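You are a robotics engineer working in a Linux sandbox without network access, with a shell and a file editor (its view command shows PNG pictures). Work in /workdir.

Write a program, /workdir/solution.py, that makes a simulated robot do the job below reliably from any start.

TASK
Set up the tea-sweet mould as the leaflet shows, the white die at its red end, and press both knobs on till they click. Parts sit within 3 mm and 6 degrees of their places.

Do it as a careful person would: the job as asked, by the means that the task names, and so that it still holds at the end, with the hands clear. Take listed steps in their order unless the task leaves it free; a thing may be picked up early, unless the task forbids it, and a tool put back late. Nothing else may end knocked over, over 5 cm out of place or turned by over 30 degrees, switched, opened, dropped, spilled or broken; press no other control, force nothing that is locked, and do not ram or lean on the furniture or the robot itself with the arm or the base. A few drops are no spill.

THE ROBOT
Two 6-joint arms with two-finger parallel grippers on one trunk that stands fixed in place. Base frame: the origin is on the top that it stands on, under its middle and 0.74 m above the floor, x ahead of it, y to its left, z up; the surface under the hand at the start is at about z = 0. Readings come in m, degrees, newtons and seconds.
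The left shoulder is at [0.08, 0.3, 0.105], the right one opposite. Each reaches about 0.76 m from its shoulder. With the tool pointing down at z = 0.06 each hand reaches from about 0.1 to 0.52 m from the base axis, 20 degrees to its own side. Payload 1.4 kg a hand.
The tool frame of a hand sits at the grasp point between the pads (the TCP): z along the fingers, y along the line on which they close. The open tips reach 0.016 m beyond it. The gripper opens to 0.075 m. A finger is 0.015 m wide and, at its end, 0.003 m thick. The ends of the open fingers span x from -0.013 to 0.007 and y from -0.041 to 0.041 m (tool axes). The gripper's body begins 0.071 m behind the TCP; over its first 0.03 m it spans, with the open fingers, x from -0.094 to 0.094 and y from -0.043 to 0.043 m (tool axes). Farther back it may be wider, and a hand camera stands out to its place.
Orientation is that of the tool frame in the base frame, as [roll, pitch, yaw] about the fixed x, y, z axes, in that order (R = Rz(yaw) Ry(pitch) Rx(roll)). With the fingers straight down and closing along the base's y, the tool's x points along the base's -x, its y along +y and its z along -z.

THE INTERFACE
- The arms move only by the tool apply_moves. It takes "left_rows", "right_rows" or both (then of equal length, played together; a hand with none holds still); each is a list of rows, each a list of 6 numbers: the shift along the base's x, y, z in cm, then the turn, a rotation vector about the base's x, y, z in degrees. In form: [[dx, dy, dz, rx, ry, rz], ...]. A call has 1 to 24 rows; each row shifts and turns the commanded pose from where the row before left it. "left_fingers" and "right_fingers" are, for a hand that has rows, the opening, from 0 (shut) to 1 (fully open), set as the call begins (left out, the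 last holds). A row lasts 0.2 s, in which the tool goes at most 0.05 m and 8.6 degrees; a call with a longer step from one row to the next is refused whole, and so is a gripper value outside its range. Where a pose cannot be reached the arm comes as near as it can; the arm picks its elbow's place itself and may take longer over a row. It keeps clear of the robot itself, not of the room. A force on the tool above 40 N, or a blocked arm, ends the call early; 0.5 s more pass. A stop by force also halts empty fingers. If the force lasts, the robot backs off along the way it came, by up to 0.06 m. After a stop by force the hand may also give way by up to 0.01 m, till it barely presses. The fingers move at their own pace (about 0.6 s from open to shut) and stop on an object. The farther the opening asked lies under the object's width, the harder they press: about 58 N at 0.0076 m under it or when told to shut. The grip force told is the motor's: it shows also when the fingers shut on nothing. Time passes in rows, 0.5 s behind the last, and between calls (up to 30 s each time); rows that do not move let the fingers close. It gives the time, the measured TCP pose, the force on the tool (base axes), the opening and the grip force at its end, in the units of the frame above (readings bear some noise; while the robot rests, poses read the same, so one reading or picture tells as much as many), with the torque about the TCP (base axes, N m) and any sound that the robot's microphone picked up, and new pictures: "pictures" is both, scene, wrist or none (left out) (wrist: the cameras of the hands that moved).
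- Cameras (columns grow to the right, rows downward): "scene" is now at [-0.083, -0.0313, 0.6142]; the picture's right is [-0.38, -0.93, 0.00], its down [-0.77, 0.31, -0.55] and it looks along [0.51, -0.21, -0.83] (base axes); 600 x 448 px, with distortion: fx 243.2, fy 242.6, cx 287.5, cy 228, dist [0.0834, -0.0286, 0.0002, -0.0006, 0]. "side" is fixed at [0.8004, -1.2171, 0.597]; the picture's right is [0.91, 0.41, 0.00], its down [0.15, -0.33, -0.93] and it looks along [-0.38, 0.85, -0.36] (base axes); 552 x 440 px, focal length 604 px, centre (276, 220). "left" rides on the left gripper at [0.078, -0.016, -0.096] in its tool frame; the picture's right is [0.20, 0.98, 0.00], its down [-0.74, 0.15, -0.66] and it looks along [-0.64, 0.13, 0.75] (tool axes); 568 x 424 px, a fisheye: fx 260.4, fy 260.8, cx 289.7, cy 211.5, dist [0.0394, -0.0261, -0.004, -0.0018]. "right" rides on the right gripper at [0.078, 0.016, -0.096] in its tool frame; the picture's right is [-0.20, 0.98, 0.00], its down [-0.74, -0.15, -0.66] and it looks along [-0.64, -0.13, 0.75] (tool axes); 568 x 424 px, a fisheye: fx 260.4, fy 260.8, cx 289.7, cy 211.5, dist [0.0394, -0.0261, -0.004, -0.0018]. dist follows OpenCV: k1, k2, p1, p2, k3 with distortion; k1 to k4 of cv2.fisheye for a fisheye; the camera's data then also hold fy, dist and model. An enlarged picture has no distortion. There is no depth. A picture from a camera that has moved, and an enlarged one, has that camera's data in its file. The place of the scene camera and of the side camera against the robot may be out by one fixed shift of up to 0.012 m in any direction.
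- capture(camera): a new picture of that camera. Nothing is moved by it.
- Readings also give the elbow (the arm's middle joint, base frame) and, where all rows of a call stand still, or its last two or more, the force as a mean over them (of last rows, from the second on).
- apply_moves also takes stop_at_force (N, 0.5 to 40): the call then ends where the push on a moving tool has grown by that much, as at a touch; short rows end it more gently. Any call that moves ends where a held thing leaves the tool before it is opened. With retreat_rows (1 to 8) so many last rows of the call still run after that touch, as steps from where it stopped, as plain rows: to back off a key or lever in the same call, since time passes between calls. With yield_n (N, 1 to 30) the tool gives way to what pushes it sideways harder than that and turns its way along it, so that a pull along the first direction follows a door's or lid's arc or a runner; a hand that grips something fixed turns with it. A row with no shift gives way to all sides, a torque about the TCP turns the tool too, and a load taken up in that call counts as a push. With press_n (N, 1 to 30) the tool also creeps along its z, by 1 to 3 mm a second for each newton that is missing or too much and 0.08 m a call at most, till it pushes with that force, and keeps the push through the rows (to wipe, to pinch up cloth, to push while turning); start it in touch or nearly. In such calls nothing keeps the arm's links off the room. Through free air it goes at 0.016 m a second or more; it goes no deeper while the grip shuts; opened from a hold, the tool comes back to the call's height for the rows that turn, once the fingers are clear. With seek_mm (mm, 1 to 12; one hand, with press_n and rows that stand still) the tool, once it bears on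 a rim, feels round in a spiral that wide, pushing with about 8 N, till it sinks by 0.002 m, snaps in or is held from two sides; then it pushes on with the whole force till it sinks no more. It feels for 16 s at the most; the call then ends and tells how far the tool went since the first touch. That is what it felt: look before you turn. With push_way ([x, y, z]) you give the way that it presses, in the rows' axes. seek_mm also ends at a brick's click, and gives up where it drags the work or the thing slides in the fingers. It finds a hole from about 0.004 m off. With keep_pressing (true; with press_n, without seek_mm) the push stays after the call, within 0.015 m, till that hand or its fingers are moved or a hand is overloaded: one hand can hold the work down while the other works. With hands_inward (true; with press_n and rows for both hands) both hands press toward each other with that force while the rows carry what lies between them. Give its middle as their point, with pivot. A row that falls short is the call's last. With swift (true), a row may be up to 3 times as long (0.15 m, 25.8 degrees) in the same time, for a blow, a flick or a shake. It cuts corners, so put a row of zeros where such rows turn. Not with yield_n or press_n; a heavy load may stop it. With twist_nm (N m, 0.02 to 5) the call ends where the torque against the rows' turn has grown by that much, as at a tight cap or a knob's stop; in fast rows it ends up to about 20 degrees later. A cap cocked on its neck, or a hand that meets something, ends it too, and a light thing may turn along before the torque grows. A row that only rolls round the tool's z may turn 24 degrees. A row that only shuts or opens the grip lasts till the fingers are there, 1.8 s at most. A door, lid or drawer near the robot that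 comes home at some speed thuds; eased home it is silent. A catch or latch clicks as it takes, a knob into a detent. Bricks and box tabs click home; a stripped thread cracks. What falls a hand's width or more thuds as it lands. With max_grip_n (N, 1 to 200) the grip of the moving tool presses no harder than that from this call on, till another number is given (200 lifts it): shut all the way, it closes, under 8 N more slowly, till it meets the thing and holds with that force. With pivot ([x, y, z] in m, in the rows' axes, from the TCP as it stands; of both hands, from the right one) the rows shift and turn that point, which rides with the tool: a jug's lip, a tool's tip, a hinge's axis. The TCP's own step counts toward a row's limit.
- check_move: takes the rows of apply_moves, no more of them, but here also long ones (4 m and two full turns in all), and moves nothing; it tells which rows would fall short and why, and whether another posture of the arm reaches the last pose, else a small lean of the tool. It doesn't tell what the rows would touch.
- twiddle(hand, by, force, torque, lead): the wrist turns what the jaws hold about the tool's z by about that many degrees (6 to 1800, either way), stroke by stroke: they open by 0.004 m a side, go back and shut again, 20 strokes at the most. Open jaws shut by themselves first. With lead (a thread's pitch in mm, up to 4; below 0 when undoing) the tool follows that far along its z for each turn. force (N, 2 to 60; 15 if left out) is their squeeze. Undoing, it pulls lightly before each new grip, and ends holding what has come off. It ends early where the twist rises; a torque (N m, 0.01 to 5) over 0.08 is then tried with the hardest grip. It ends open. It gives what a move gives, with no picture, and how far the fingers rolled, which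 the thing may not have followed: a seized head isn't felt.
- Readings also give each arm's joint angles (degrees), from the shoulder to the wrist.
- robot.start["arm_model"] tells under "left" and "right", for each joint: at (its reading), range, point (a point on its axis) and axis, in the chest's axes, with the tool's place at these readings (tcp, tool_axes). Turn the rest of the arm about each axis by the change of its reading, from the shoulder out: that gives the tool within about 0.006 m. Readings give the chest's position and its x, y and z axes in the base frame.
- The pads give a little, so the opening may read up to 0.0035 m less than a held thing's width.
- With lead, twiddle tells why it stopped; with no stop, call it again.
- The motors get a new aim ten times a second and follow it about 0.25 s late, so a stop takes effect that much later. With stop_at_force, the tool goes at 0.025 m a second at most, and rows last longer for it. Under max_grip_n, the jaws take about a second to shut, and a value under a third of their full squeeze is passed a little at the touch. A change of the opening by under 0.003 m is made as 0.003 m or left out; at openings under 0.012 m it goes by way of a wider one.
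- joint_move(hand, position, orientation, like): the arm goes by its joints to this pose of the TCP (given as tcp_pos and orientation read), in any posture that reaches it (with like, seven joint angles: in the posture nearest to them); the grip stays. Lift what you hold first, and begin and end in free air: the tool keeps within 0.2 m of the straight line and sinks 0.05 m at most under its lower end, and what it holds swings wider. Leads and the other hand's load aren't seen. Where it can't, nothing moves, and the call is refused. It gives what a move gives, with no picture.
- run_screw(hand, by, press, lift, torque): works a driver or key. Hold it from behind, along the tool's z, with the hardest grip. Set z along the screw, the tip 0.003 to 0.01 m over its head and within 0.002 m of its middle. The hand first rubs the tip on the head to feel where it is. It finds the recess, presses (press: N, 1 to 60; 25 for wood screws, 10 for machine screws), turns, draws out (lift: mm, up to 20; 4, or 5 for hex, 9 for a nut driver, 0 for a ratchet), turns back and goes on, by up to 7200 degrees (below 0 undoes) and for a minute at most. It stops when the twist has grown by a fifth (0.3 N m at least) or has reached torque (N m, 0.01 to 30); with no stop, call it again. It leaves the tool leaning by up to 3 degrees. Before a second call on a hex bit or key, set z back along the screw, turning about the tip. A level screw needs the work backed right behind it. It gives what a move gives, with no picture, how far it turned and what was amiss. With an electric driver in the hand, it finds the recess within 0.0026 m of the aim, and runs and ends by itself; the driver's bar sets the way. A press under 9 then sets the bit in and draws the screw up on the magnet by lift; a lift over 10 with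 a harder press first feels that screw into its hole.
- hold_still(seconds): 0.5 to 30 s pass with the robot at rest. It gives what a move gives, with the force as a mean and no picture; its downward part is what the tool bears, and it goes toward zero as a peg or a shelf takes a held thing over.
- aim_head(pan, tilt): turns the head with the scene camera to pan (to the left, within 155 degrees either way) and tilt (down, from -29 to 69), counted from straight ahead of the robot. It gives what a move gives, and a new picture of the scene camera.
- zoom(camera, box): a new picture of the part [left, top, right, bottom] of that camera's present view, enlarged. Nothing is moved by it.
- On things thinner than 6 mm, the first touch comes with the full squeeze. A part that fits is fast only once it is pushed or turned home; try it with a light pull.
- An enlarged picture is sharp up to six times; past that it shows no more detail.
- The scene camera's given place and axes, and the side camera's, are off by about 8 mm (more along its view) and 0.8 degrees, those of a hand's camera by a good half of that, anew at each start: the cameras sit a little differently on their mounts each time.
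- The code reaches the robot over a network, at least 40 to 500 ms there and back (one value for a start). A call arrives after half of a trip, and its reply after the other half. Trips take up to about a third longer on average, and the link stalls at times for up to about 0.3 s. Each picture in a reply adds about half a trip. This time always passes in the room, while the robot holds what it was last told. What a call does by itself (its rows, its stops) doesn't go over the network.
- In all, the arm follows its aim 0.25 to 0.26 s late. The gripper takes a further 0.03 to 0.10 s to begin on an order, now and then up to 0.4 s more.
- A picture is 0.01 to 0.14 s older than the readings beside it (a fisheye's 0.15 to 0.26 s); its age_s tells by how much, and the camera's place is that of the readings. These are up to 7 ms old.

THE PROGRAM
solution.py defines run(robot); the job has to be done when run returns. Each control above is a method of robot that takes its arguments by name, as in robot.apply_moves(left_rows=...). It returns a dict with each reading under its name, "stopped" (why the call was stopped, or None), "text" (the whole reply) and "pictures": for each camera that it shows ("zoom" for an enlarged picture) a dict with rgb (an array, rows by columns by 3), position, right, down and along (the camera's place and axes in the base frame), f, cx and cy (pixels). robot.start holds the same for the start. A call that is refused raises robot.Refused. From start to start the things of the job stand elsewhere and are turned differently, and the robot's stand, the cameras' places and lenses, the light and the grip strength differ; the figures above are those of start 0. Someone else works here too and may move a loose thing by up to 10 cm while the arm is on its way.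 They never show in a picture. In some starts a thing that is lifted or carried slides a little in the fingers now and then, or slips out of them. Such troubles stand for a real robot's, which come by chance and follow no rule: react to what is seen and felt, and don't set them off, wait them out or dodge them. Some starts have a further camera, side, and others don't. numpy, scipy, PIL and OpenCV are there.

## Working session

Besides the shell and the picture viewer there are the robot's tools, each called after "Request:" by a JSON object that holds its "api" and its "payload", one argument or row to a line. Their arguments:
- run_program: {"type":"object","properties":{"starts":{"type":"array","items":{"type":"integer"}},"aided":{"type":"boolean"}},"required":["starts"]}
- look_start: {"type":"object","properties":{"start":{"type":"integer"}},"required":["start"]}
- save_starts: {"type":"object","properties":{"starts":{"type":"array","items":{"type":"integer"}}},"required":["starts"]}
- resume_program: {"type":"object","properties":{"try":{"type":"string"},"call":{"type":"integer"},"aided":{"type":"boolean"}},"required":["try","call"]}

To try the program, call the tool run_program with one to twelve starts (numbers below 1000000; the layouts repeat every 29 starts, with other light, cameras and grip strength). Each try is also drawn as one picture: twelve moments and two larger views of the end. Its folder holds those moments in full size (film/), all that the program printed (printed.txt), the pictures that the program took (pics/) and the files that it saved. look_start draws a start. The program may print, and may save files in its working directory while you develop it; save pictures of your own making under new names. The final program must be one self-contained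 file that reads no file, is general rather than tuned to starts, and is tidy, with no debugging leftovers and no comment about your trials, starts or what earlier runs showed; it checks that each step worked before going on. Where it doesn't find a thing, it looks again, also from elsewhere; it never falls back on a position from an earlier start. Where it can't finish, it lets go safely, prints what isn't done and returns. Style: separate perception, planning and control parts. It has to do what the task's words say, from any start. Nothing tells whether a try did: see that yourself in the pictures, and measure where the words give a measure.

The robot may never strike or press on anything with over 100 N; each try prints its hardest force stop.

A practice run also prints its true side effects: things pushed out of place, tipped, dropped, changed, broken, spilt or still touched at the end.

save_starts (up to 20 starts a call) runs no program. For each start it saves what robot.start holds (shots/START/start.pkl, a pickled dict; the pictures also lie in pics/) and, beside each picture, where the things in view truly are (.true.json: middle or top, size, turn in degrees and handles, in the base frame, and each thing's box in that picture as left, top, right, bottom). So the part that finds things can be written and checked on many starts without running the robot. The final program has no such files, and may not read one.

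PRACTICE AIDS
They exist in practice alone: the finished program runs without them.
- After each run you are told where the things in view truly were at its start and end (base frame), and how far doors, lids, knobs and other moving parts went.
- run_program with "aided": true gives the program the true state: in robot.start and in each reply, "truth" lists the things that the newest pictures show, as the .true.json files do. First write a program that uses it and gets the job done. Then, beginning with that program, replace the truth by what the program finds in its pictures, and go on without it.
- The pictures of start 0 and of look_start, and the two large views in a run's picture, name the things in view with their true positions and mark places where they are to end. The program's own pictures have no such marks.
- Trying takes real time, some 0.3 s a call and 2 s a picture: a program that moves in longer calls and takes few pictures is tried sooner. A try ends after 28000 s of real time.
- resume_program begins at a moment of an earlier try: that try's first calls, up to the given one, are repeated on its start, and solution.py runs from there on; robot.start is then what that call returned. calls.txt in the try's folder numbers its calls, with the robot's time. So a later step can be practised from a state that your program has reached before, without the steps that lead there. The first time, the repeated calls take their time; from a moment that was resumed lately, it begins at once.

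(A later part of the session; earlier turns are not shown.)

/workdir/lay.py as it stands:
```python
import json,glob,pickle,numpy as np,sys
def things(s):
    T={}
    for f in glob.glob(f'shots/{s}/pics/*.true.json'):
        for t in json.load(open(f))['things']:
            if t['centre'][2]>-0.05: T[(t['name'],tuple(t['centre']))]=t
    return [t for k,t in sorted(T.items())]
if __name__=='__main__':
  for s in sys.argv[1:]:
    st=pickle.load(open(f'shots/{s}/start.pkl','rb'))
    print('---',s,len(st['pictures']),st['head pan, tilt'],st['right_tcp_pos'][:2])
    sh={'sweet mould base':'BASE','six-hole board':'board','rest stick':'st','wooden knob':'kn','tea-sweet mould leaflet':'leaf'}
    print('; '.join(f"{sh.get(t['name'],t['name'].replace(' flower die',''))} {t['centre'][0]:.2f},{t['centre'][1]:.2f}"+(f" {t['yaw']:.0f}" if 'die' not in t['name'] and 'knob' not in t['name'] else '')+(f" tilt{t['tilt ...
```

```bash
cd /workdir; cat src/h_job.py
```

```text
# =====================================================================================================
# Control: the job
# =====================================================================================================

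class Job:
    """Does the leaflet's steps one by one, and checks each before it goes on."""

    HOVER = 0.065
    PRESSES = (18, 26, 33)      # N
    STROKE = 3.5                # N
    PECKS = np.array([(0, 0), (-2.5, 0), (2.5, 0), (0, 2.5), (0, -2.5), (0, 0), (-5, 0), (5, 0), (-3, 3), (-3, -3)]) * MM
    SLIDES = np.array([1.4, 1.6, 1.8, 2.0]) * MM
    HEAD_AIMS = ((-15, 58), (-30, 52), (0, 52))

    def __init__(self, robot):
        self.robot = robot
        self.steps = leaflet_steps()
        self.world = World(self.steps)
        self.arms = [Arm(robot, "right"), Arm(robot, "left")]
        self.eyes = Eyes(robot, self.world)
        self.planner = Planner(self.world, self.arms)
        self.active = None      # the arm that is out over the table

    # ----- getting about -----

    def travel(self, arm, q):
        if self.active not in (None, arm):
            self.park()
        self.active = arm
        arm.bias *= 0.7
        arm.follow(self.planner.route(arm, q))

    def park(self):
        if self.active:
            self.travel(self.active, self.planner.parking(self.active))
            self.active.realign()
            self.active = None

    # ----- getting to know the table -----

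    def prepare(self):
        if self.world.mould is None:
            for arm in self.arms:
                if not arm.swing(self.planner.parking(arm)):
                    arm.straight(shifted(arm.tool, UP * 0.03))
                    raise Mishap(f"the {arm.hand} arm finds no way aside")
        self.park()
        for pan, tilt in self.HEAD_AIMS:
            self.robot.aim_head(pan=pan, tilt=tilt)
            if self.eyes.find_fixtures():
                break
        else:
            raise Mishap("the mould and its leaflet are not in sight")
        right, left = self.arms
        self.calibrate(right, (0.012, 0.012, DEG))
        self.park()
        self.eyes.register_scene()
        self.eyes.survey()
        self.calibrate(left, (0.0005, 0.0005, 0.1 * DEG))

    def calibrate(self, arm, mould_spread):
        guess, moulds, fingers = self.world.mould, [], []
        for q in self.planner.viewpoints(arm):
            self.travel(arm, q)
            self.eyes.sight_mould(arm, moulds, fingers)
            if moulds:
                self.world.move_mould(calibrate(arm.model, moulds, fingers, guess, mould_spread))
            if len(moulds) == 6:
                break
        dbg("calibrated", [], [], len(moulds), len(fingers), np.degrees(arm.model.offsets), untwist(arm.model.mount_error) * S6, self.world.mould[:2, 3] * 1000, yaw_of(self.world.mould) / DEG) #DBG
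        if len(moulds) < 3:
            raise Mishap(f"the {arm.hand} hand's camera does not find the mould")

    def find(self, step):
        """A loose part for this step. If none is known, the hands' cameras search the table."""
        def known():
            return [part for part in self.world.loose(step.kind) if part.T is not None]

        if not known():
            for arm, q in self.planner.lookouts(self.eyes.hiding_places(step.kind)):
                self.travel(arm, q)
                self.eyes.look_around(arm)
                if known():
                    break
            else:
                self.eyes.decoys.clear()
                raise Mishap(f"no {step.kind.name} is to be found")
        return min(known(), key=lambda part: gap(part.T, self.world.mould @ step.seat))

    # ----- taking a part -----

    def look_at(self, arm, part):
        if not self.eyes.look_at(arm, part):
            raise Mishap(f"the {part.kind.name} is not where it was")

    def draw_near(self, stick, stroke):
        """Draws a stick that no hand can grip nearer under a fingertip, and looks where it is then."""
        arm, seen = stroke.arm, stick.T
        dbg("draw", [], [], stroke.cost, np.degrees(arm.model.joints(stroke.touch)), stroke.shift * 1000, stick.T[:3, 3] * 1000) #DBG
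        with self.planner.trying(stroke.touch):
            self.travel(arm, arm.model.nearest_joints(shifted(stroke.touch, UP * 0.04)))
            arm.grip(MAX_OPENING)
            self.look_at(arm, stick)
            if alike(seen, stick.T, 20 * MM, 12 * DEG):
                touch = shifted(stroke.touch, (stick.T - seen)[:3, 3] * (1, 1, 0))
                arm.settle(shifted(touch, UP * 8 * MM), 3 * MM)
                stick.T = shifted(stick.T, stroke.shift)
                arm.stroke(touch, stroke.tip, stroke.shift, self.STROKE)
                arm.plumb(arm.tool, 0.05, 4 * MM, 2, (0.7, 0.7))
                self.look_at(arm, stick)

    def plan_from_above(self, part, step):
        """Takes a closer look at a part that seems impossible to take, and plans again."""
        for arm, q in self.planner.lookouts([part.T[:3, 3] * (1, 1, 0)]):
            self.travel(arm, q)
            self.look_at(arm, part)
        for _ in range(4):
            plan = self.planner.transfer(part, step, self.eyes.spots)
            if plan:
                return plan
            stroke = cheapest(self.planner.strokes(part, self.eyes.bare)) if part.kind is STICK else None
            if stroke is None:
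                break
            self.draw_near(part, stroke)
        self.eyes.doubt(part, part.T)
        raise Mishap(f"no hand can take the {part.kind.name}")

    def approach(self, part, step):
        """Brings an open hand just over the part. Gives the plan for it, and the hand's height over its grip."""
        plan = None
        for _ in range(7):
            last, plan = plan, self.planner.transfer(part, step, self.eyes.spots, plan)
            if plan is None:
                plan = self.plan_from_above(part, step)
            arm, seen = plan.arm, part.T
            dbg("plan " + part.kind.name, [], [], arm.hand, round(plan.cost, 2), np.degrees(arm.model.joints(plan.pick)), "tilt", np.degrees(np.arcsin(plan.grip.hold[0, 2])), np.degrees(np.arcsin(plan.grip.hold[2, 1].clip(-1, 1))), plan.grip.hold[:3, 3] * 1000, plan.grip.rest is not None and round(plan.grip.rest[2, 2]), None if plan.spot is None else plan.spot[:3, 3]) #DBG
            if not (last and last.arm is arm and alike(last.pick, plan.pick, 20 * MM, 17 * DEG)):
                with self.planner.trying(plan.pick):
                    self.travel(arm, arm.model.nearest_joints(shifted(plan.pick, UP * self.HOVER)))
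                if abs(arm.opening - wide_opening(part.kind)) > 3 * MM:
                    arm.grip(wide_opening(part.kind))
                self.look_at(arm, part)
                continue
            height = apply(seen, part.kind.solid.vertices)[:, 2].max() - apply(plan.pick, Hand.TIP)[:, 2].min() + 8 * MM
            with self.planner.trying(plan.pick):
                arm.settle(shifted(plan.pick, UP * height), 2 * MM)
                self.look_at(arm, part)
            if alike(seen, part.T, 6 * MM, 6 * DEG):
                plan.pick = part.T @ inv(seen) @ plan.pick
                return plan, height
        raise Mishap(f"the {part.kind.name} does not stay in one place")

    @staticmethod
    def grasp(plan, kind, height):
        """Lowers the open hand from this height to its grip, and shuts it."""
        arm = plan.arm
        for stage, linger, fade in ((max(height - 22 * MM, 2 * MM), 2, 0.7), (0.0, 8, 0.3)):
            lag = arm.plumb(plan.pick, stage, 2 * MM, linger, (0.8, fade)) - stage
            for deeper in (3 * MM, 6 * MM):
                if lag > (8.5 if stage else 3) * MM:
                    lag = arm.plumb(plan.pick, stage - deeper, 3 * MM, 8, (1.0, 0.5)) - stage
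                    dbg("second descent", [], [], stage * 1000, lag * 1000) #DBG
            if lag > (8.5 if stage else 5) * MM:
                raise Mishap(f"the fingers met something on their way to the {kind.name}")
        arm.grip(0)
        dbg("grip", [], [], arm.opening * 1000, arm.reply[arm.hand + "_gripper_force"], (arm.tool[:3, 3] - plan.pick[:3, 3]) * 1000) #DBG
        if not arm.grips(kind, plan.grip.askew):
            arm.grip(wide_opening(kind))
            raise Mishap(f"the fingers missed the {kind.name}")

    def pick(self, part, step):
        """Takes the part, and gives the plan that it was taken for."""
        plan, height = self.approach(part, step)
        arm, part.T = plan.arm, None
        with self.planner.trying(plan.pick):
            self.grasp(plan, part.kind, height)
        arm.load = Load(part, plan.grip.carried @ pose(p=(inv(plan.pick) @ arm.tool)[:3, 3] * (1, 0, 1)))
        if part.kind is BOARD:      # it may lie under the ends of the sticks
            dbg("way out", [], [], self.planner.way_out(arm) * 1000) #DBG
            arm.straight(shifted(arm.tool, self.planner.way_out(arm)), 6 * MM)
            arm.plumb(arm.tool, 0.045, 5 * MM, 0, (0.7, 0.7))
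        dbg_drop(self, plan, part) #DBG
        return plan

    # ----- setting a part down -----

    def carry(self, arm, goal, entry, offset):
        """Brings the held part to this offset from `goal`, and gives the turn of it that the hand is set for."""
        kind, hold = arm.load.part.kind, arm.load.hold
        T = self.planner.placing(arm, kind, hold, goal, entry, lenient=True)[1]
        if T is None:
            raise Mishap(f"the hand has no room to set the {kind.name} down")
        self.travel(arm, arm.model.nearest_joints(shifted(T, offset)))
        if not arm.grips(kind):
            raise Mishap(f"the {kind.name} has slipped out")
        return inv(goal) @ T @ inv(hold)

    @staticmethod
    def let_go(arm, kind):
        arm.load = None
        arm.relax()
        arm.grip(max(loose_opening(kind), arm.opening + 6 * MM))
        arm.plumb(arm.tool, 0.05, 4 * MM, 0, (0.7, 0.7))

    def set_down(self, arm, spot):
        part = arm.load.part
        T = spot @ self.carry(arm, spot, 0.0, UP * 0.025) @ arm.load.hold
        arm.settle(shifted(T, UP * 10 * MM), 3 * MM, 1)
        arm.plumb(T, -4 * MM, shake=(0.7, 0.3))
        part.T = part.kind.at_rest(arm.held)
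        dbg("set down", [], [], part.T[:3, 3] * 1000, arm.reply[arm.hand + "_contact_force"]) #DBG
        self.let_go(arm, part.kind)

    def hand_over(self, giver):
        """Passes a stick that was taken on its side to the other hand, which sets it down upright."""
        giving, plan = self.planner.meeting(giver)
        taker, part = plan.arm, giver.load.part
        dbg("meeting", [], [], plan.cost, giving[:3, 3], plan.pick[:3, 3], np.degrees(giver.model.joints(giving)), np.degrees(taker.model.joints(plan.pick))) #DBG
        self.travel(giver, giver.model.joints(giving))
        giver.settle(giving, 3 * MM, 1)
        try:
            taker.follow(self.planner.route(taker, taker.model.joints(backed_off(plan.pick))))
            taker.grip(wide_opening(STICK))
            taker.straight(plan.pick, 6 * MM)
            taker.settle(plan.pick, 3 * MM, 1)
            dbg_peek(self, taker, "meet") #DBG
            taker.grip(0)
            dbg_peek(self, taker, "both") #DBG
            if not taker.grips(STICK, 0):
                raise Mishap("the other hand missed the stick")
            self.active, taker.load, giver.load = taker, Load(part, plan.grip.hold), None
        finally:
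            empty = giver if taker.load else taker
            empty.grip(wide_opening(STICK) + 6 * MM)
            empty.straight(backed_off(empty.tool), 6 * MM)
            empty.follow(self.planner.route(empty, self.planner.parking(empty)))
        dbg_peek(self, taker, "passed") #DBG
        self.set_down(taker, self.planner.lay_by(taker, self.eyes.spots))

    # ----- putting a part into the mould -----

    def present(self, arm, step):
        """Carries the held part to the mould and measures both. Gives the mould's pose and the part's seat in it."""
        for _ in range(3):
            mould, hold = self.world.mould, arm.load.hold
            offset = UP * (step.entry + 20 * MM)
            if step.kind is BOARD:      # held straight over the mould, the board would hide it
                offset = offset + UP * 10 * MM - mould[:3, 1] * 0.085
            seat = step.seat @ self.carry(arm, mould @ step.seat, step.entry, offset)
            base = self.eyes.inspect(arm, mould, spreads(6, 1.5))
            if not base.good(60, 0.6):
                raise Mishap("the mould is not where it was")
            self.world.move_mould(base.T)
            if alike(hold, arm.load.hold, 5 * MM, 4 * DEG) and alike(mould, base.T, 12 * MM, 4 * DEG):
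                return base.T, seat
        raise Mishap(f"the {step.kind.name} does not stay put in the fingers")

    def line_up(self, arm, step, mould, seat):
        """Brings the held part to rest just over its seat. Gives the mould's pose as measured from there."""
        solid = step.kind.solid
        foot, height = solid.vertices[solid.vertices[:, 2] < -solid.half[-1] + MM], step.entry + 4 * MM + 0.025 * solid.half[0]
        tolerance = 2 * MM + 0.003 * solid.half[0]
        for _ in range(3):
            arm.settle(shifted(mould @ seat @ arm.load.hold, UP * height), tolerance)
            mould = self.eyes.inspect(arm, mould, spreads(1, 0.25)).T
            miss = np.linalg.norm((apply(inv(mould @ seat) @ arm.held, foot) - foot)[:, :2], axis=1).max()
            dbg("aim", [], [], miss * 1000, untwist(inv(mould @ seat) @ arm.held) * S6) #DBG
            if miss < tolerance:
                break
        return mould

    @staticmethod
    def push_in(arm, step, goal):
        """Lowers the held part into its seat; `goal` is the tool's pose there. Tells whether it got home."""
        for stage, enough in ((step.entry - 9 * MM, max(step.entry - 3.5 * MM, 3 * MM)), (-3 * MM, 3 * MM)):
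            height = arm.plumb(goal, stage, 1.3 * MM, 6, (0.7, 0.8))
            dbg("lowered", [], [], stage * 1000, untwist(inv(goal @ inv(arm.load.hold)) @ arm.held) * S6, arm.reply[arm.hand + "_contact_force"]) #DBG
            if height > enough:     # caught on a rim: the aim follows where the rim's slope has led the part
                goal = shifted(goal, (arm.tool - goal)[:3, 3] * (1, 1, 0))
                height = arm.plumb(goal, stage - 4 * MM, 3 * MM, 10, (1.0, 0.9))
                dbg("followed", [], [], height * 1000, arm.reply[arm.hand + "_contact_force"]) #DBG
            if height > enough:
                return False
        return True

    @staticmethod
    def centre(arm, goal, along):
        """Slides the held stick along its groove, until the tool is at `goal`."""
        aim = goal
        for _ in range(5):
            miss = (arm.tool - goal)[:3, 3] @ along
            dbg("centre", [], [], miss * 1000) #DBG
            if abs(miss) < 0.8 * MM:
                break
            aim = shifted(aim, -0.7 * miss * along)
            arm.plumb(aim, -MM, 3 * MM, 9, (0.8, 0.3))

    def click(self, arm, point):
        """Presses on this point of the knob ever harder until it is heard to snap on."""
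        for force in self.PRESSES:
            if not arm.snapped:
                arm.press(point, force)

    def thumb(self, arm, goal):
        """Presses with the shut fingertips on the top of a knob that stands on its peg at `goal`."""
        tip = apply(arm.tool, (0, 0, Hand.TIP[:, 2].max()))
        top = apply(goal, UP * (KNOB.depth(goal) + 4 * MM))
        T = shifted(arm.tool, top - tip + UP * (tip[2] - apply(arm.tool, Hand.TIP)[:, 2].min()))
        arm.grip(0)
        arm.settle(shifted(T, UP * 8 * MM), 1.5 * MM)
        arm.plumb(T, -4 * MM, shake=(0.7, 0.3))
        self.click(arm, top)
        arm.plumb(arm.tool, 0.05, 4 * MM, 0, (0.7, 0.7))
        arm.grip(loose_opening(KNOB))

    def seat_load(self, arm, step, mould, seat):
        """Brings the held part home, and lets it go. Gives the mould's pose."""
        for count, offset in enumerate(self.PECKS):
            if count % 5 == 0:
                mould = self.line_up(arm, step, mould, seat)
            goal = mould @ seat @ arm.load.hold
            if self.push_in(arm, step, shifted(goal, (mould @ seat)[:3, :2] @ offset)) or arm.snapped:
                break
            arm.plumb(goal, step.entry + 7 * MM, 3 * MM, 2)
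        else:
            raise Mishap(f"the {step.title} does not go into its place")
        if step.kind is STICK:
            self.centre(arm, goal, mould[:3, 1])
            dbg_offcentre(self, arm, goal, mould) #DBG
        if step.kind is KNOB:
            self.click(arm, arm.held[:3, 3])
        self.let_go(arm, step.kind)
        if step.kind is KNOB and not arm.snapped:
            self.thumb(arm, mould @ seat)
        return mould

    def insert(self, arm, step):
        part, arm.snapped = arm.load.part, False
        mould, seat = self.present(arm, step)
        try:
            mould = self.seat_load(arm, step, mould, seat)
        finally:
            if arm.snapped and step.kind is KNOB:
                self.world.settle(part, seat)
        dbg_forget(part) #DBG
        if part.seat is None:
            self.confirm(arm, step, part, seat, mould)

    def confirm(self, arm, step, part, seat, mould):
        """Looks whether the part that was let go sits in its place."""
        found = self.eyes.check(arm, step.kind, seat, mould)
        if found is None:
            raise Mishap(f"the {step.title} is not in its place")
        slid, _, proud = (inv(seat) @ found)[:3, 3] * (step.kind is STICK, 0, step.kind is KNOB)
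        seat = seat @ flat_pose(np.clip(slid, -12 * MM, 12 * MM), 0)
        if proud > 0.5 * MM or not alike(seat, found, 4 * MM, 5 * DEG):
            part.T = step.kind.at_rest(self.world.mould @ found)
            raise Mishap(f"the {step.title} does not sit well in its place")
        self.world.settle(part, seat)
        if abs(slid) > self.SLIDES[-1]:
            self.recentre(part)

    def sits_home(self, part, step):
        """Looks whether a stick or the board that is found at its seat has dropped into it."""
        home = self.world.mould @ step.seat
        if not step.kind.round and upright(part.T) and gap(part.T, home) < 25 * MM:
            for arm, q in self.planner.lookouts([home[:3, 3] * (1, 1, 0)]):
                self.travel(arm, q)
                with suppress(Mishap):
                    self.confirm(arm, step, part, step.seat, self.world.mould)
        return part.seat is not None

    def recentre(self, part):
        """Looks whether a stick lies off the middle of its groove, and slides it back by one end."""
        middle = pose(part.seat[:3, :3], part.seat[:3, 3] * (1, 0, 1))
        for tolerance in self.SLIDES:
            plan = cheapest(self.planner.picking(part, end_grips(), None))
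            if plan is None:
                raise Mishap("no hand reaches the end of the stick")
            arm, hold = plan.arm, inv(part.T) @ plan.pick
            with self.planner.trying(plan.pick):
                self.travel(arm, arm.model.nearest_joints(shifted(plan.pick, UP * 0.03)))
                arm.grip(wide_opening(STICK))
            slid = self.eyes.slide_of(arm, part, middle)
            if abs(slid) < tolerance:
                return
            plan.pick = part.T @ hold
            with self.planner.trying(plan.pick):
                arm.settle(shifted(plan.pick, UP * 0.025), 2 * MM)
                try:
                    self.grasp(plan, STICK, 0.025)
                    along = part.T[:3, 0]
                    self.centre(arm, shifted(arm.tool, -1.2 * slid * along), along)      # the fingers give a little
                    self.world.settle(part, middle)
                finally:
                    self.let_go(arm, STICK)
        raise Mishap("a stick does not stay in the middle of its groove")

    # ----- the whole job -----

    def do(self, step):
        for _ in range(7):
            if self.world.fulfils(step):
                return
            part = self.find(step)
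            if self.sits_home(part, step):
                return
            plan = self.pick(part, step)
            if plan.spot is not None:
                self.set_down(plan.arm, plan.spot)
            elif plan.grip.rest is ON_SIDE:
                self.hand_over(plan.arm)
            else:
                self.insert(plan.arm, step)
        raise Mishap(f"no grip brings the {step.title} to its place")

    def clear_hands(self):
        """Sets down what is held, and takes the hand away from the table."""
        arm = self.active
        if arm:
            arm.relax()
            if arm.load and not arm.grips(arm.load.part.kind):
                arm.load = None
            if arm.load and (arm.load.part.seat is not None or arm.plumb(arm.tool, 0.04, 3 * MM, 0) < 0.015):
                self.let_go(arm, arm.load.part.kind)        # it is fast
            if arm.load:
                self.set_down(arm, self.planner.lay_by(arm, self.eyes.spots))
            self.park()

    def give_up_load(self):
        """Lowers what could not be set down elsewhere straight down, and lets it go."""
        arm = self.active
        if arm and arm.load:
            kind = arm.load.part.kind
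            arm.plumb(arm.tool, self.world.floor_at(arm.held[:3, 3]) + kind.depth(arm.held) - arm.held[2, 3], 3 * MM)
            self.let_go(arm, kind)
            self.park()

    def recover(self):
        if self.eyes.ready:
            self.clear_hands()
            self.eyes.survey()

    def persist(self, task, tries=8):
        """Tries a task until it works, with a fresh look at the table after each mishap."""
        for attempt in range(tries):
            try:
                if attempt:
                    self.recover()
                task()
                return True
            except Exception as mishap:
                print("Trouble:", mishap)
                dbg_trace(mishap) #DBG
        return False

    def run(self):
        left = list(self.steps)
        if dbg_resume(self, left) or self.persist(self.prepare): #DBG
        if self.persist(self.prepare): #FINAL
            while left and self.persist(lambda: self.do(left[0])):
                if left.pop(0).kind is BOARD:
                    for stick in self.world.seated(STICK):
                        self.persist(lambda: self.recentre(stick), 3)
                dbg_checkpoint(self, left) #DBG
                if dbg_enough(left): #DBG
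                    break #DBG
        self.persist(self.clear_hands, 4)
        self.persist(self.give_up_load, 2)
        dbg_final(self.robot) #DBG
        print("Not done: " + ", ".join(step.title for step in left) if left else "The mould is set up.")


def run(robot):
    robot = dbg_wrap(robot) #DBG
    Job(robot).run()
```

```bash
cd /workdir; cat dev/fr.py dev/st.py dev/q21.py dev/q23.py; cat runs/044_start381/printed.txt | head -60
```

```text
"""Replay of a try of the final build from its pictures alone: python dev/fr.py RUN [stop numbers: picture number after which the next grip is lost]"""
exec(open('/workdir/dev/env.py').read())
import shutil,json,os
class Film:
    class Refused(Exception): pass
    def __init__(s,run,drops=()):
        s.start=pickle.load(open(f"/workdir/shots/{run.split('start')[1]}/start.pkl",'rb')); s.now=dict(s.start); s.drops=list(drops)
        s.pics=[p for p in sorted(glob.glob(f'/workdir/runs/{run}/pics/*.png'),key=lambda p:int(os.path.basename(p).split('_')[0])) if '/000_' not in p]
        s.m={h:ArmModel(s.start,h) for h in('left','right')}; s.cmd={h:m.read_pose(s.start) for h,m in s.m.items()}; s.now['pictures']={}; s.now['text']=''; s.now['stopped']=None
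    def meta(s,p): return {k:np.array(v) if isinstance(v,list) else v for k,v in json.load(open(p[:-3]+'json')).items()}
    def pic(s,c):
        if not s.pics: raise End()
        p=s.pics.pop(0)
        if not p.endswith(c+'.png'): print('diverged',c,p); raise End()
        STATE['n']=int(os.path.basename(p).split('_')[0]); return dict(s.now,pictures={c:dict(s.meta(p),rgb=cv2.imread(p)[...,::-1].copy())})
    def capture(s,camera): return s.pic(camera)
    def zoom(s,**k): return s.pic('zoom')
    def aim_head(s,**k): return s.pic('scene')
    def put(s,h):
        T=s.cmd[h]
        if s.pics and s.pics[0].endswith(h+'.png'):
            P=camera_pose(s.meta(s.pics[0]))@inv(s.m[h].given_mount); f=sys._getframe(); names=[]
            while f: names.append(f.f_code.co_name); f=f.f_back
            if alike(P,T,.025,6*DEG) and not {'push_in','centre','grasp'}&set(names): T=P
        s.now[h+'_tcp_pos'],s.now[h+'_orientation']=T[:3,3],to_euler(T); return dict(s.now)
    def joint_move(s,hand,position,orientation,like): s.cmd[hand]=pose(from_euler(orientation),position); return s.put(hand)
    def apply_moves(s,**k):
        h='left' if 'left_rows' in k else 'right'
        for r in k[h+'_rows']: T=s.cmd[h]; s.cmd[h]=pose(rot(np.radians(r[3:]))@T[:3,:3],T[:3,3]+np.array(r[:3])/100)
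        f=sys._getframe(); F={}
        while f: F[f.f_code.co_name]=f; f=f.f_back
        if h+'_fingers' in k:
            o=k[h+'_fingers']*MAX_OPENING; s.now[h+'_gripper_force']=0 if o else 58
            s.now[h+'_gripper_width']=o or (F['grasp'].f_locals['kind'].width-MM if 'grasp' in F else 15*MM)
        r=s.put(h)
        if 'press' in F: r['heard']='snap'
        if s.drops and STATE['n']>=s.drops[0] and 'carry' in F:
            s.drops.pop(0); r['stopped']='held thing left'; s.now[h+'_gripper_width']=r[h+'_gripper_width']=0
        return r
def dbg_wrap(r): return r
_hv=Eyes.hand_view
def hv(e,arm):
    s,h=e.robot,arm.hand
    if s.pics and s.pics[0].endswith(h+'.png'):
        T=camera_pose(s.meta(s.pics[0]))@inv(s.m[h].given_mount)
        if not alike(T,s.cmd[h],.02,6*DEG): print('   (plan differs by',np.round(untwist(inv(T)@s.cmd[h])*S6),')')
        s.now[h+'_tcp_pos'],s.now[h+'_orientation']=T[:3,3],to_euler(T); arm.take(dict(s.now))
    return _hv(e,arm)
Eyes.hand_view=hv
if __name__=='__main__':
    shutil.rmtree('/workdir/v/dbg',ignore_errors=True)
    try: run(Film(sys.argv[1],map(int,sys.argv[2:])))
    except End: pass
"""job_at(run, n): the Job as it was at the last checkpoint up to call n."""
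exec(open('/workdir/dev/env.py').read())
import os
from lay import things
class Fake:
    def __init__(s,st): s.start=st
def job_at(run,n=10**6):
    L=read_log(run); j=Job(Fake(L[0][2])); n=max(k for k in (int(f[:-4]) for f in os.listdir(f'runs/{run}/state')) if k<=n)
    st=pickle.load(open(f'runs/{run}/state/{n}.pkl','rb')); w=j.world; w.mould,w.leaflet=st['mould'],st['leaflet']; j.eyes.__dict__.update(st['eyes'])
    for p,(T,seat) in zip(w.parts,st['parts']): p.T,p.seat=T,seat
    last=[r for _,_,r in L[:n+1] if 'right_tcp_pos' in r][-1]
    for a,d in zip(j.arms,st['arms']): a.model.__dict__.update(d['model']); a.__dict__.update(d['rest']); a.take(last)
    return j,j.steps[len(j.steps)-st['left']:],L
"""Can a stick that lies slid in its groove be taken again?"""
exec(open('/workdir/dev/st.py').read())
import io,contextlib
for run,n in (('024_start265',144),('035_start1019',144),('040_start337',130),('040_start340',130)):
    j,left,L=job_at(run,n); w=j.world
    for k in (0,1):
        step=j.steps[k]; p=min(w.seated(STICK),key=lambda p:gap(p.seat,step.seat)); seat=p.seat; o=[]
        for dy,dz in ((2.5,0),(-2.5,0),(2.5,-1),(2.5,-2),(2.5,1),(8,0),(-8,0)):
            p.seat=None; p.T=w.mould@shifted(step.seat,np.array([0,dy,dz])*MM)
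            plan=j.planner.transfer(p,step,j.eyes.spots)
            o.append(None if plan is None else (plan.arm.hand[0],round(plan.cost,1),plan.spot is not None))
        w.settle(p,seat); print(run,k,o,flush=True)
__name__='x'; exec(open('/workdir/dev/fr.py').read())
shutil.rmtree('/workdir/v/dbg',ignore_errors=True)
F=Film('041_start350'); j=Job(F); j.prepare(); w=j.world; arm=j.arms[0]
def seek(n):
    while int(os.path.basename(F.pics[0]).split('_')[0])<n: F.pics.pop(0)
a,b=sorted(w.loose(STICK),key=lambda p:p.T[0,3]); w.settle(a,j.steps[0].seat); b.T=None
seek(113); j.eyes.survey(); F.now['right_gripper_width']=.038
_r=rated
def rated(kind,views,T,spread):
    f=_r(kind,views,T,spread)
    if kind is STICK: print('      rated',len(views),round(f.score,2),f.T[:3,3]*1e3,round(f.T[2,2]))
    return f
for n in (123,129,133,139,143,149,153):
    seek(n); j.eyes.look_at(arm,b)
Trouble: no hand can take the stick
Trouble: no hand can take the stick
Trouble: no hand can take the stick
Trouble: no hand can take the stick
Trouble: no hand can take the stick
Trouble: no hand can take the stick
Trouble: no stick is to be found
Trouble: no hand can take the stick
Not done: rest stick at the plain end, white die, yellow die, green die, pink die, blue die, black die, six-hole board, knob at the red end, knob at the plain end
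```

```bash
cd /workdir; cat src/e_eyes.py | sed -n 113,392p; cat src/g_arm.py
```

```text
class Eyes:
    """Takes the pictures and keeps the world up to date."""

    WEAK, GOOD, SURE = 0.4, 0.6, 0.85       # scores of finds
    CLOSE = 0.25                            # from this near, a part's size tells how far off it is

    def __init__(self, robot, world):
        self.robot, self.world = robot, world
        self.tints = {}
        self.scene_error = np.eye(4)
        self.table = None       # its outline
        self.bare = None        # places on it with nothing around them
        self.spots = None       # those that are well in sight, to set things down
        self.decoys = []        # kinds and poses that did not stand up to a closer look
        self.glimpses = {}      # for each kind, the poses of its last finds that were too weak to count
        self.ready = False      # whether the head's camera is registered

    # ----- pictures -----

    def picture(self, camera, T=None, bodies=()):
        picture = self.robot.capture(camera=camera)["pictures"][camera]
        view = View(picture, camera_pose(picture) @ self.scene_error if T is None else T)
        view.hide(bodies)
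        self.tints[camera] = view.balance(self.tints.get(camera))
        return view

    def enlarged(self, camera, view, points):
        pixels = view.project(points)
        middle, half = (pixels.max(0) + pixels.min(0)) / 2, np.maximum(np.ptp(pixels, axis=0) / 2, 45)
        middle = np.clip(middle, 45, view.size - 45)
        box = np.r_[np.maximum(middle - half, 0), np.minimum(middle + half, view.size)]
        zoom = View(self.robot.zoom(camera=camera, box=[int(side) for side in box])["pictures"]["zoom"], view.T)
        zoom.table = view.table
        return zoom

    @staticmethod
    def hand_bodies(arm, sides=(-1, 1)):
        return [apply(arm.tool, body) for body in Hand(arm.opening).bodies(sides)]

    def hand_view(self, arm):
        return self.picture(arm.hand, arm.model.camera(arm.q), self.hand_bodies(arm))

    def hand_views(self, arm, points):
        """The hand camera's picture, and the part of it around these points enlarged."""
        view = self.hand_view(arm)
        return [view, self.enlarged(arm.hand, view, points)]

    def in_front(self, view, T, but=()):
        """The bodies of the known things that may hide something at T."""
        bodies = [body for part in self.world.parts if part not in but for body in part.bodies()
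                  if part.kind is not BOARD and gap(part.T, view.T) < gap(T, view.T)]
        return bodies + [apply(self.world.leaflet, LEAFLET.solid.vertices)]

    def refine(self, kind, views, T):
        """Fits a part that rests near T, and rates the result."""
        if self.world.floor_at(T[:3, 3]):
            finds = [rated(kind, views, T, ON_MOULD)]
        else:
            likely, *others = groundings(kind, views[0], T)
            finds = [rated(kind, views, likely, ON_TABLE)]
            if finds[0].score < self.SURE and gap(T, views[0].T) < self.CLOSE:
                finds += [rated(kind, views, other, ON_TABLE) for other in others]
        for find in finds:
            find.score -= 0.25 * self.world.cuts_mould(kind, find.T)
        return max(finds, key=lambda find: find.score + 0.1 * (find is finds[0]))

    # ----- the head's camera -----

    def find_table(self, view):
        """Outlines the table, a rectangle around the bare patches that come near the robot, and notes where it is bare."""
        grid = np.stack(np.meshgrid(np.arange(-0.1, 1.0, 0.005), np.arange(-0.9, 0.9, 0.005), 0.0), -1)[:, :, 0]
        pixels = view.project(grid)
        bare = ((view.lookup(view.share("table"), pixels) > 0.4) & view.shows(pixels)).astype(np.uint8)
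        patches = cv2.morphologyEx(bare, cv2.MORPH_OPEN, np.ones((7, 7)))
        labels = cv2.connectedComponents(patches)[1]
        near = cv2.findNonZero(np.isin(labels, labels[(np.linalg.norm(grid, axis=2) < 0.35) & (patches > 0)]).astype(np.uint8))
        top = cv2.fillConvexPoly(np.zeros_like(bare), cv2.boxPoints(cv2.minAreaRect(near)).round().astype(np.int32), 1)
        self.table = ConvexHull(grid[patches & top > 0][:, :2]).equations
        room = cv2.distanceTransform(cv2.morphologyEx(bare & top, cv2.MORPH_CLOSE, np.ones((2, 2))), cv2.DIST_L2, 3)
        self.bare = grid[room > 8]
        self.spots = self.bare[(self.bare[:, 0] > 0.09) & (abs(self.bare[:, 1] + 0.13) < 0.49)]

    def on_table(self, points):
        return (points[:, :2] @ self.table[:, :2].T + self.table[:, 2]).max(1) < -8 * MM

    def find_leaflet(self, view):
        return fit_leaflet(view, [T for _, T in search(LEAFLET, view, self.on_table, 0.0)[:5]])

    def hiding_places(self, kind):
        """Places to search for a part: where it was glimpsed, and all over the table, the most cluttered first."""
        grid = np.array(list(itertools.product(np.arange(0.1, 0.9, 0.12), np.arange(-0.76, 0.8, 0.12), [0.0])))
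        grid, tried = grid[self.on_table(grid)], []
        for place in sorted(grid, key=lambda place: (np.linalg.norm(self.bare - place, axis=1) < 0.08).sum()):
            for T in self.glimpses.pop(kind, ()):
                if all(gap(T, other) > 0.04 for other in tried):
                    tried.append(T)
                    yield T[:3, 3] * (1, 1, 0)
            yield place

    def find_fixtures(self):
        """Finds the mould and the leaflet in the head's picture."""
        view = self.picture("scene")
        self.find_table(view)
        moulds, self.world.leaflet = search(MOULD, view, self.on_table, 0.0), self.find_leaflet(view)
        if not moulds or self.world.leaflet is None:
            return False
        T = moulds[0][1]
        band = np.array([(x, y, MOULD_TOP) for x in range(150, 220, 4) for y in (-20, 0, 20)]) * MM
        reds = [view.lookup(view.share("red"), view.project(apply(T, band * (end, 1, 1)))).sum() for end in (-1, 1)]
        T = T @ flat_pose(0, 0, 0, np.pi * np.argmax(reds))
        mould = fit_plank(MOULD, [view], T, spreads((30, 30, 8), (1, 1, 5)))
        self.world.move_mould(mould.T)
        dbg("fixtures", [view], [(MOULD, mould.T), (LEAFLET, self.world.leaflet)], mould.matched, mould.shown, reds) #DBG
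        return max(reds) > 2 and mould.good(100, 0.4)

    def register_scene(self):
        """Corrects the head camera's place, so that it sees the mould where the hand's camera did."""
        view = self.picture("scene")
        mould = self.world.mould
        zoom = self.enlarged("scene", view, apply(mould, MOULD.solid.vertices * 1.25))
        starts = turned_guesses(MOULD, view, mould, 3) + [mould]
        fit = fit_plank(MOULD, [zoom], mould, SCENE_SPREAD, view.T, starts)
        dbg("register", [zoom], [(MOULD, fit.T)], fit.matched, fit.shown, untwist(inv(view.T) @ mould @ inv(fit.T) @ view.T) * S6) #DBG
        if fit.good(150, 0.7):
            self.scene_error = self.scene_error @ inv(view.T) @ mould @ inv(fit.T) @ view.T
        self.ready = True

    def find_mould_again(self, wide):
        """Follows the mould if it has been moved."""
        old, assembly = self.world.mould, self.world.assembly()
        zoom = self.enlarged("scene", wide, apply(old, MOULD.solid.vertices * 1.5))
        fit = fit_plank(assembly, [zoom], old, ON_TABLE)
        if not fit.good(150, 0.75):
            hits = [T @ flat_pose(0, 0, 0, np.pi * (T[:3, 0] @ old[:3, 0] < 0))
                    for kind in (MOULD, BOARD) for _, T in search(kind, wide, self.on_table, 0.0)[:2]]
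            fit = fit_plank(assembly, [zoom], old, ON_TABLE * (3, 3, 1, 1, 1, 1), starts=[fit.T, *map(levelled, hits)])
        dbg("mould again", [zoom], [(assembly, fit.T)], fit.matched, fit.shown, untwist(inv(old) @ fit.T) * S6) #DBG
        if fit.good(150, 0.6) and np.linalg.norm(untwist(inv(old) @ fit.T) / spreads(5, 1.5)) > 1:
            self.world.move_mould(fit.T)

    def find_obstacles_again(self, wide):
        leaflet = fit_leaflet(wide, [self.world.leaflet])
        leaflet = self.find_leaflet(wide) if leaflet is None else leaflet
        if leaflet is not None:
            self.world.leaflet = leaflet
        starts = [flat_pose(x * MM, y * MM) for x in (-14, 0, 14) for y in (-14, 0, 14)]
        mast = best_fit(MAST, [wide], starts, spreads((15, 15, 1), 0.5), np.eye(4), reaches=FAR_REACHES[:4])
        dbg("mast", [], [], mast.matched, mast.shown, mast.quality, mast.T[:3, 3] * 1000) #DBG
        if mast.good(35, 0.6):
            self.world.mast = levelled(mast.T)

    def survey(self):
        """Looks over the table from the head for the loose parts whose places are unknown."""
        wide = self.picture("scene")
        self.find_table(wide)
        self.find_mould_again(wide)
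        self.find_obstacles_again(wide)
        corners = np.array(list(itertools.product((-0.2, 0.2), (-0.2, 0.2), (0.0, 0.04))))
        tiles = [self.enlarged("scene", wide, corners + (x, y, 0)) for x in (0.26, 0.6) for y in (-0.45, -0.12, 0.2)]
        self.find_missing(lambda kind: [wide] if kind is BOARD else tiles)
        dbg("survey", tiles, [(p.kind, p.T) for p in self.world.parts if p.T is not None] + [(LEAFLET, self.world.leaflet)]) #DBG

    def find_missing(self, views_for, bodies=()):
        for kind in (BOARD, STICK, KNOB, *DIES):
            missing = [part for part in self.world.loose(kind) if part.T is None]
            if missing:
                finds = self.finds(kind, views_for(kind), self.on_table, bodies)
                dbg("finds " + kind.name, [], [], [(round(f.score, 2), *(f.T[:3, 3] * 1000).round().tolist(), round(f.T[2, 2])) for f in finds[:3]]) #DBG
                self.glimpses[kind] = [find.T for find in finds[:len(missing) + 1] if self.WEAK < find.score <= self.GOOD]
                for part, find in zip(missing, finds):
                    if find.score > self.GOOD:
                        part.T = kind.at_rest(find.T)

    def finds(self, kind, views, allowed, bodies=(), but=()):
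        """Parts of this kind in these pictures, other than the known ones."""
        known = [body for part in self.world.parts if part not in but and part.kind.colour == kind.colour
                 for body in part.bodies()]
        finds = []
        for view in views:
            view.hide([*bodies, *known, apply(self.world.leaflet, LEAFLET.solid.vertices)])
            for floor in self.world.floors():
                hits = search(kind, view, lambda points: allowed(points) & (self.world.floor_at(points) == floor),
                              floor or TRAY_FLOOR / 2, kind.rests)
                for _, T in hits[:6]:
                    find = self.refine(kind, [view], T)
                    find.score -= lying(find.T) * (0.07 if gap(T, view.T) < self.CLOSE else 0.15)
                    find.score -= 0.12 * sum(decoy is kind and gap(place, find.T) < 0.03 for decoy, place in self.decoys)
                    finds.append(find)
        return distinct([find for find in finds if self.on_table(find.T[None, :3, 3])[0]], kind)

    def doubt(self, part, T):
        """Forgets a part's place, and trusts finds there less from now on."""
        self.decoys.append((part.kind, T))
        part.T = None

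    # ----- the hands' cameras -----

    def sight_mould(self, arm, moulds, fingers):
        """Adds what this hand's camera now shows of the mould and of the fingers to the calibration's lists."""
        view, assembly = self.hand_view(arm), self.world.assembly()
        guess, spread = self.world.mould, spreads((20, 20, 15), 5)
        fit = fit_plank(assembly, [view], guess, spread, view.T)
        if not fit.good(100, 0.85):
            fit = fit_plank(assembly, [view], guess, spread, view.T, turned_guesses(MOULD, view, guess, 11, 6))
        dbg("calibration", [view], [(assembly, fit.T)], fit.matched, fit.shown, untwist(inv(guess) @ fit.T) * S6) #DBG
        if fit.good(100, 0.78):
            moulds.append(Sighting.of(arm.q, view, fit, 1.0, 0.2))
        view.hide([])
        fit = fit_pose(Hand(arm.opening), [view], arm.tool, MOUNT_SPREAD, axes=view.T)
        if fit.good(60, 0.7):
            fingers.append(Sighting.of(arm.q, view, fit, 0.4, 0.3))

    def look_around(self, arm):
        """Looks from the hand for the loose parts whose places are unknown."""
        view = self.hand_view(arm)
        self.find_missing(lambda kind: [view], self.hand_bodies(arm))
        dbg("around", [view], [(p.kind, p.T) for p in self.world.loose() if p.T is not None]) #DBG

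    def look_at(self, arm, part):
        """Measures a loose part, and its neighbours, from the hand. Tells whether it is there."""
        view, hand, kind = self.hand_view(arm), self.hand_bodies(arm), part.kind
        place = part.T[:3, 3]
        if kind.round and self.in_sight(view, hand, part) < 0.45:      # its neighbours hide it, so the last look stands
            return True
        for other in self.world.loose():
            if other is part or other.T is not None and np.linalg.norm(other.T[:3, 3] - place) < 0.16:
                self.track(view, hand, other, other is part)
        if part.T is None:
            dbg("lost " + kind.name, [view], []) #DBG
            return False
        views = [view, self.enlarged(arm.hand, view, apply(part.T, kind.solid.vertices * 1.3))]
        for each in views:
            each.hide(hand + self.in_front(view, part.T, [part]))
        find = self.refine(kind, views, part.T)
        starts = kind.attitudes(part.T) if find.score < self.SURE else []
        if kind is STICK:       # the upper and the lower edge of its end look alike
            starts += [find.T @ flat_pose(x * MM, 0) for x in (-11, 11)]
        find = max([find] + [self.refine(kind, views, T) for T in starts], key=lambda find: find.score - 0.03 * lying(find.T))
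        part.T = kind.at_rest(self.right_way_round(kind, views[1], find.T) if kind.round else find.T)
        if find.score > self.SURE:
            self.decoys = [(decoy, T) for decoy, T in self.decoys if gap(T, find.T) > 0.03]
        elif find.score < self.WEAK:
            self.doubt(part, part.T)
        dbg("look " + kind.name, views, [(kind, find.T)], find.score, find.T[:3, 3] * 1000, (find.T[:3, 3] - place) * 1000, round(find.T[2, 2], 2)) #DBG
        return part.T is not None

    def in_sight(self, view, hand, part):
        """Hides in the view what is in front of the part, and gives the share of the part that is left."""
        view.hide(hand + self.in_front(view, part.T, [part]))
        return view.shows(view.project(apply(part.T, part.kind.skin))).mean()

    @staticmethod
    def right_way_round(kind, view, T):
        """The pose of a die or knob, by the end in view: a die has its flower on top, a knob its hole below."""
        ends = [T, T @ pose(rot(Y * np.pi))]
        near, far = ends if apply(inv(T), view.eye)[2] > 0 else ends[::-1]
        detail = relief(view, near @ pose(p=UP * kind.solid.half[1]))
        dbg("end " + kind.name, [], [], detail and float(detail * 100), near is T, round(T[2, 2])) #DBG
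        if detail is None:
            return T
        return near if (detail < 0.018 if kind is KNOB else detail > 0.009) else far

    def track(self, view, hand, part, needed):
        """Follows a loose part in this view, also if it has been moved."""
        def near(points):
            return np.linalg.norm(points[:, :2] - last[:2, 3], axis=1) < 0.15

        if self.in_sight(view, hand, part) < 0.9 and not needed:
            return
        last, find = part.T, self.refine(part.kind, [view], part.T)
        if find.score < 0.7:
            finds = self.finds(part.kind, [view], near, hand, [part])
            dbg("track " + part.kind.name, [], [], find.score, [(round(f.score, 2), round(gap(f.T, last) * 1000)) for f in finds[:2]]) #DBG
            find = max([find] + finds, key=lambda find: find.score - 0.5 * gap(find.T, last))
        if find.score > self.GOOD - 0.1 * needed:
            part.T = part.kind.at_rest(find.T)
        elif needed:
            self.doubt(part, last)

    def fit_load(self, arm, views):
# =====================================================================================================
# Control: one arm
# =====================================================================================================

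class Arm:
    """Moves one arm to true poses, and keeps its readings. A move that is stopped raises a Mishap."""

    ROWS = 24
    SHAKE = np.radians((0.8, 1.1, -1.0, 0.8, 0.9, 0.9))
    STIFFNESS = np.array((80, 80, 80, 10, 10, 10))      # N m per radian

    def __init__(self, robot, hand):
        self.robot, self.hand = robot, hand
        self.model = ArmModel(robot.start, hand)
        self.take(robot.start)
        self.command = self.model.read_pose(robot.start)
        self.adrift = True          # the robot's aim may differ from `command`
        self.bias = np.zeros(6)     # what the joints sag
        self.load = None
        self.snapped = False        # whether the load was heard to snap on, and not to pop off since

    def take(self, reply):
        self.reply = reply
        self.q = self.model.kinematics.inverse(self.model.read_pose(reply))
        self.opening = reply[self.hand + "_gripper_width"]

    @property
    def tool(self):
        return self.model.tool(self.q)

    @property
    def held(self):
        return self.tool @ inv(self.load.hold)

    def grips(self, kind, askew=12 * MM):
        return -4.2 * MM < self.opening - kind.width < 1.8 * MM + askew and self.reply[self.hand + "_gripper_force"] > 10

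    def accept(self, reply):
        self.take(reply)
        heard = str(reply.get("heard"))
        self.snapped = heard.rfind("snap") > heard.rfind("pop") or self.snapped and "pop" not in heard
        dbg_reply(self, reply) #DBG
        self.adrift |= "out of reach" in reply["text"]
        if reply["stopped"]:
            self.command, self.adrift = self.model.read_pose(reply), True
            raise Mishap(f"the {self.hand} arm was stopped: {reply['stopped']}")

    def call(self, rows, **options):
        self.accept(self.robot.apply_moves(**{self.hand + "_rows": np.asarray(rows, float).tolist()}, **options))

    def swing(self, q):
        """Lets the robot find its own way to a posture, in free air. Tells whether it found one."""
        T = self.model.kinematics.forward(q)
        try:
            reply = self.robot.joint_move(hand=self.hand, position=T[:3, 3].tolist(), orientation=to_euler(T).tolist(),
                                          like=np.degrees(np.insert(q, 2, 0)).tolist())
        except self.robot.Refused:
            return False
        self.command, self.adrift = T, False
        self.accept(reply)
        return True

    def realign(self):
        """Makes the robot's aim agree with `command` again. Where the robot refuses that, it is left for later."""
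        if self.adrift:
            self.swing(self.model.kinematics.inverse(self.command))

    def play(self, postures):
        """Commands one posture per row; a step that is too long for a row gets several."""
        poses, rows = [self.command, *map(self.model.kinematics.forward, postures)], []
        for A, B in zip(poses, poses[1:]):
            shift, turn = (B - A)[:3, 3] * 100, np.degrees(rotvec(B @ inv(A)))
            count = int(max(np.linalg.norm(shift) / 4.5, np.linalg.norm(turn) / 8)) + 1
            rows += [np.r_[shift, turn] / count] * count
        self.command = poses[-1]
        for i in range(0, len(rows), self.ROWS):
            self.call(rows[i:i + self.ROWS])

    def follow(self, path, pace=0.028):
        """Goes along a path of postures, at most `pace` metres a row. It slows down at the end, as the arm would swing on."""
        path = np.array(between([self.model.kinematics.inverse(self.command), *(q + self.bias for q in path)], 3 * DEG))
        poses = [self.model.kinematics.forward(q) for q in path]
        lengths = [max(gap(a, b), angle_between(a, b) * 0.25, 1e-9) for a, b in zip(poses, poses[1:])]
        run = np.r_[0, np.cumsum(lengths)]
        speeds = np.r_[0.5, np.ones(max(int(np.ceil(run[-1] / pace - 1.9)), 0)), 0.7, 0.45, 0.2, 0.05]
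        marks = np.cumsum(speeds) / speeds.sum() * run[-1]
        self.play([*np.stack([np.interp(marks, run, joint) for joint in path.T], -1), path[-1], path[-1]])

    def straight(self, T, pace=0.012):
        """Goes to a true tool pose in a straight line."""
        start = self.tool
        turn, shift = rotvec(T @ inv(start)), T[:3, 3] - start[:3, 3]
        shares = np.linspace(0, 1, int(np.linalg.norm(shift) / 0.01) + 2)[1:]
        self.follow([self.model.nearest_joints(pose(rot(turn * s) @ start[:3, :3], start[:3, 3] + shift * s))
                     for s in shares], pace)

    def plumb(self, T, height, step=1.3 * MM, linger=4, shake=(0.8, 0.5)):
        """Goes along the vertical through the tool pose T to this height above it, and gives the height reached.

        The joints are shaken a little on the way, which frees them from their friction.
        """
        start = self.tool[2, 3] - T[2, 3]
        heights = np.r_[np.linspace(start, height, int(abs(height - start) / step) + 2)[1:], [height] * linger]
        postures = [self.model.nearest_joints(shifted(T, UP * z)) + self.bias for z in heights]
        sizes = np.linspace(*shake, len(heights)) * (-1) ** np.arange(len(heights))
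        self.play([q + self.SHAKE * size for q, size in zip(postures, sizes)] + postures[-1:] * 2)
        return self.tool[2, 3] - T[2, 3]

    def settle(self, T, tolerance, tries=2):
        """Comes to rest within `tolerance` of a true tool pose in free air, from above."""
        self.realign()
        goal, over = self.model.nearest_joints(T), shifted(T, UP * max(self.tool[2, 3] - T[2, 3], 0))
        if not alike(self.tool, over, 8 * MM, 3 * DEG):
            self.straight(over)
        for _ in range(tries):
            self.plumb(T, 0.0, 5 * MM, 15, (1.0, 0.2))
            dbg("settle", [], [], (self.tool[:3, 3] - T[:3, 3]) * 1000, np.degrees(self.q - goal), np.degrees(self.bias)) #DBG
            if not alike(self.tool, self.model.tool(goal), 12 * MM, 3 * DEG):
                self.bias, self.adrift = np.zeros(6), True
                raise Mishap(f"something holds the {self.hand} hand back")
            self.bias = np.clip(self.bias + 0.4 * (goal - self.q), -1.5 * DEG, 1.5 * DEG)
            if gap(self.tool, T) < tolerance:
                break

    def relax(self):
        """Stops pushing on whatever the hand touches."""
        self.play([self.q + self.bias] * 2)

    def grip(self, opening):
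        self.call(np.zeros((4, 6)), **{self.hand + "_fingers": float(np.clip(opening / MAX_OPENING, 0, 1))})

    def pushing(self, q, point, force):
        """The aim past the posture q with which the soft joints push this point of the tool down with this force."""
        heights = np.array([apply(self.model.tool(q + step), point)[2] for step in np.vstack([np.zeros(6), np.eye(6) * 1e-4])])
        return q + self.bias + (heights[0] - heights[1:]) / 1e-4 * force / self.STIFFNESS

    def press(self, point, force):
        """Pushes straight down at this point for a moment."""
        q, point = self.q, apply(inv(self.tool), point)
        shares = np.r_[np.linspace(0, 1, 9)[1:], np.ones(5), np.linspace(1, 0, 6)[1:], 0, 0]
        self.play([self.pushing(q, point, force * share) for share in shares[:13]]) #DBG
        dbg("press", [], [], force, self.reply[self.hand + "_contact_force"], self.reply.get("heard"), untwist(inv(self.model.tool(q)) @ self.tool) * S6); shares = shares[13:] #DBG
        self.play([self.pushing(q, point, force * share) for share in shares])

    def stroke(self, T, point, shift, force):
        """Goes by this shift from the tool pose T, while it pushes this point of the tool down."""
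        ramp, way = np.linspace(0, force, 7), np.linspace(0, 1, int(np.linalg.norm(shift) / (5 * MM)) + 2)
        stages = [(0, push) for push in ramp] + [(share, force) for share in way] + [(1, push) for push in ramp[::-1]]
        for part in (stages[:8], stages[8:18], stages[18:-7]): #DBG
            self.play([self.pushing(self.model.nearest_joints(shifted(T, shift * share)), point, push) for share, push in part]) #DBG
            self.robot.capture(camera=self.hand); dbg("stroke", [], [], apply(self.tool, point) * 1000, apply(T, point) * 1000, self.reply[self.hand + "_contact_force"], [t["centre"] for t in self.reply.get("truth", []) if "stick" in t["name"]]) #DBG
        stages = stages[-7:] #DBG
        self.play([self.pushing(self.model.nearest_joints(shifted(T, shift * share)), point, push) for share, push in stages])
```

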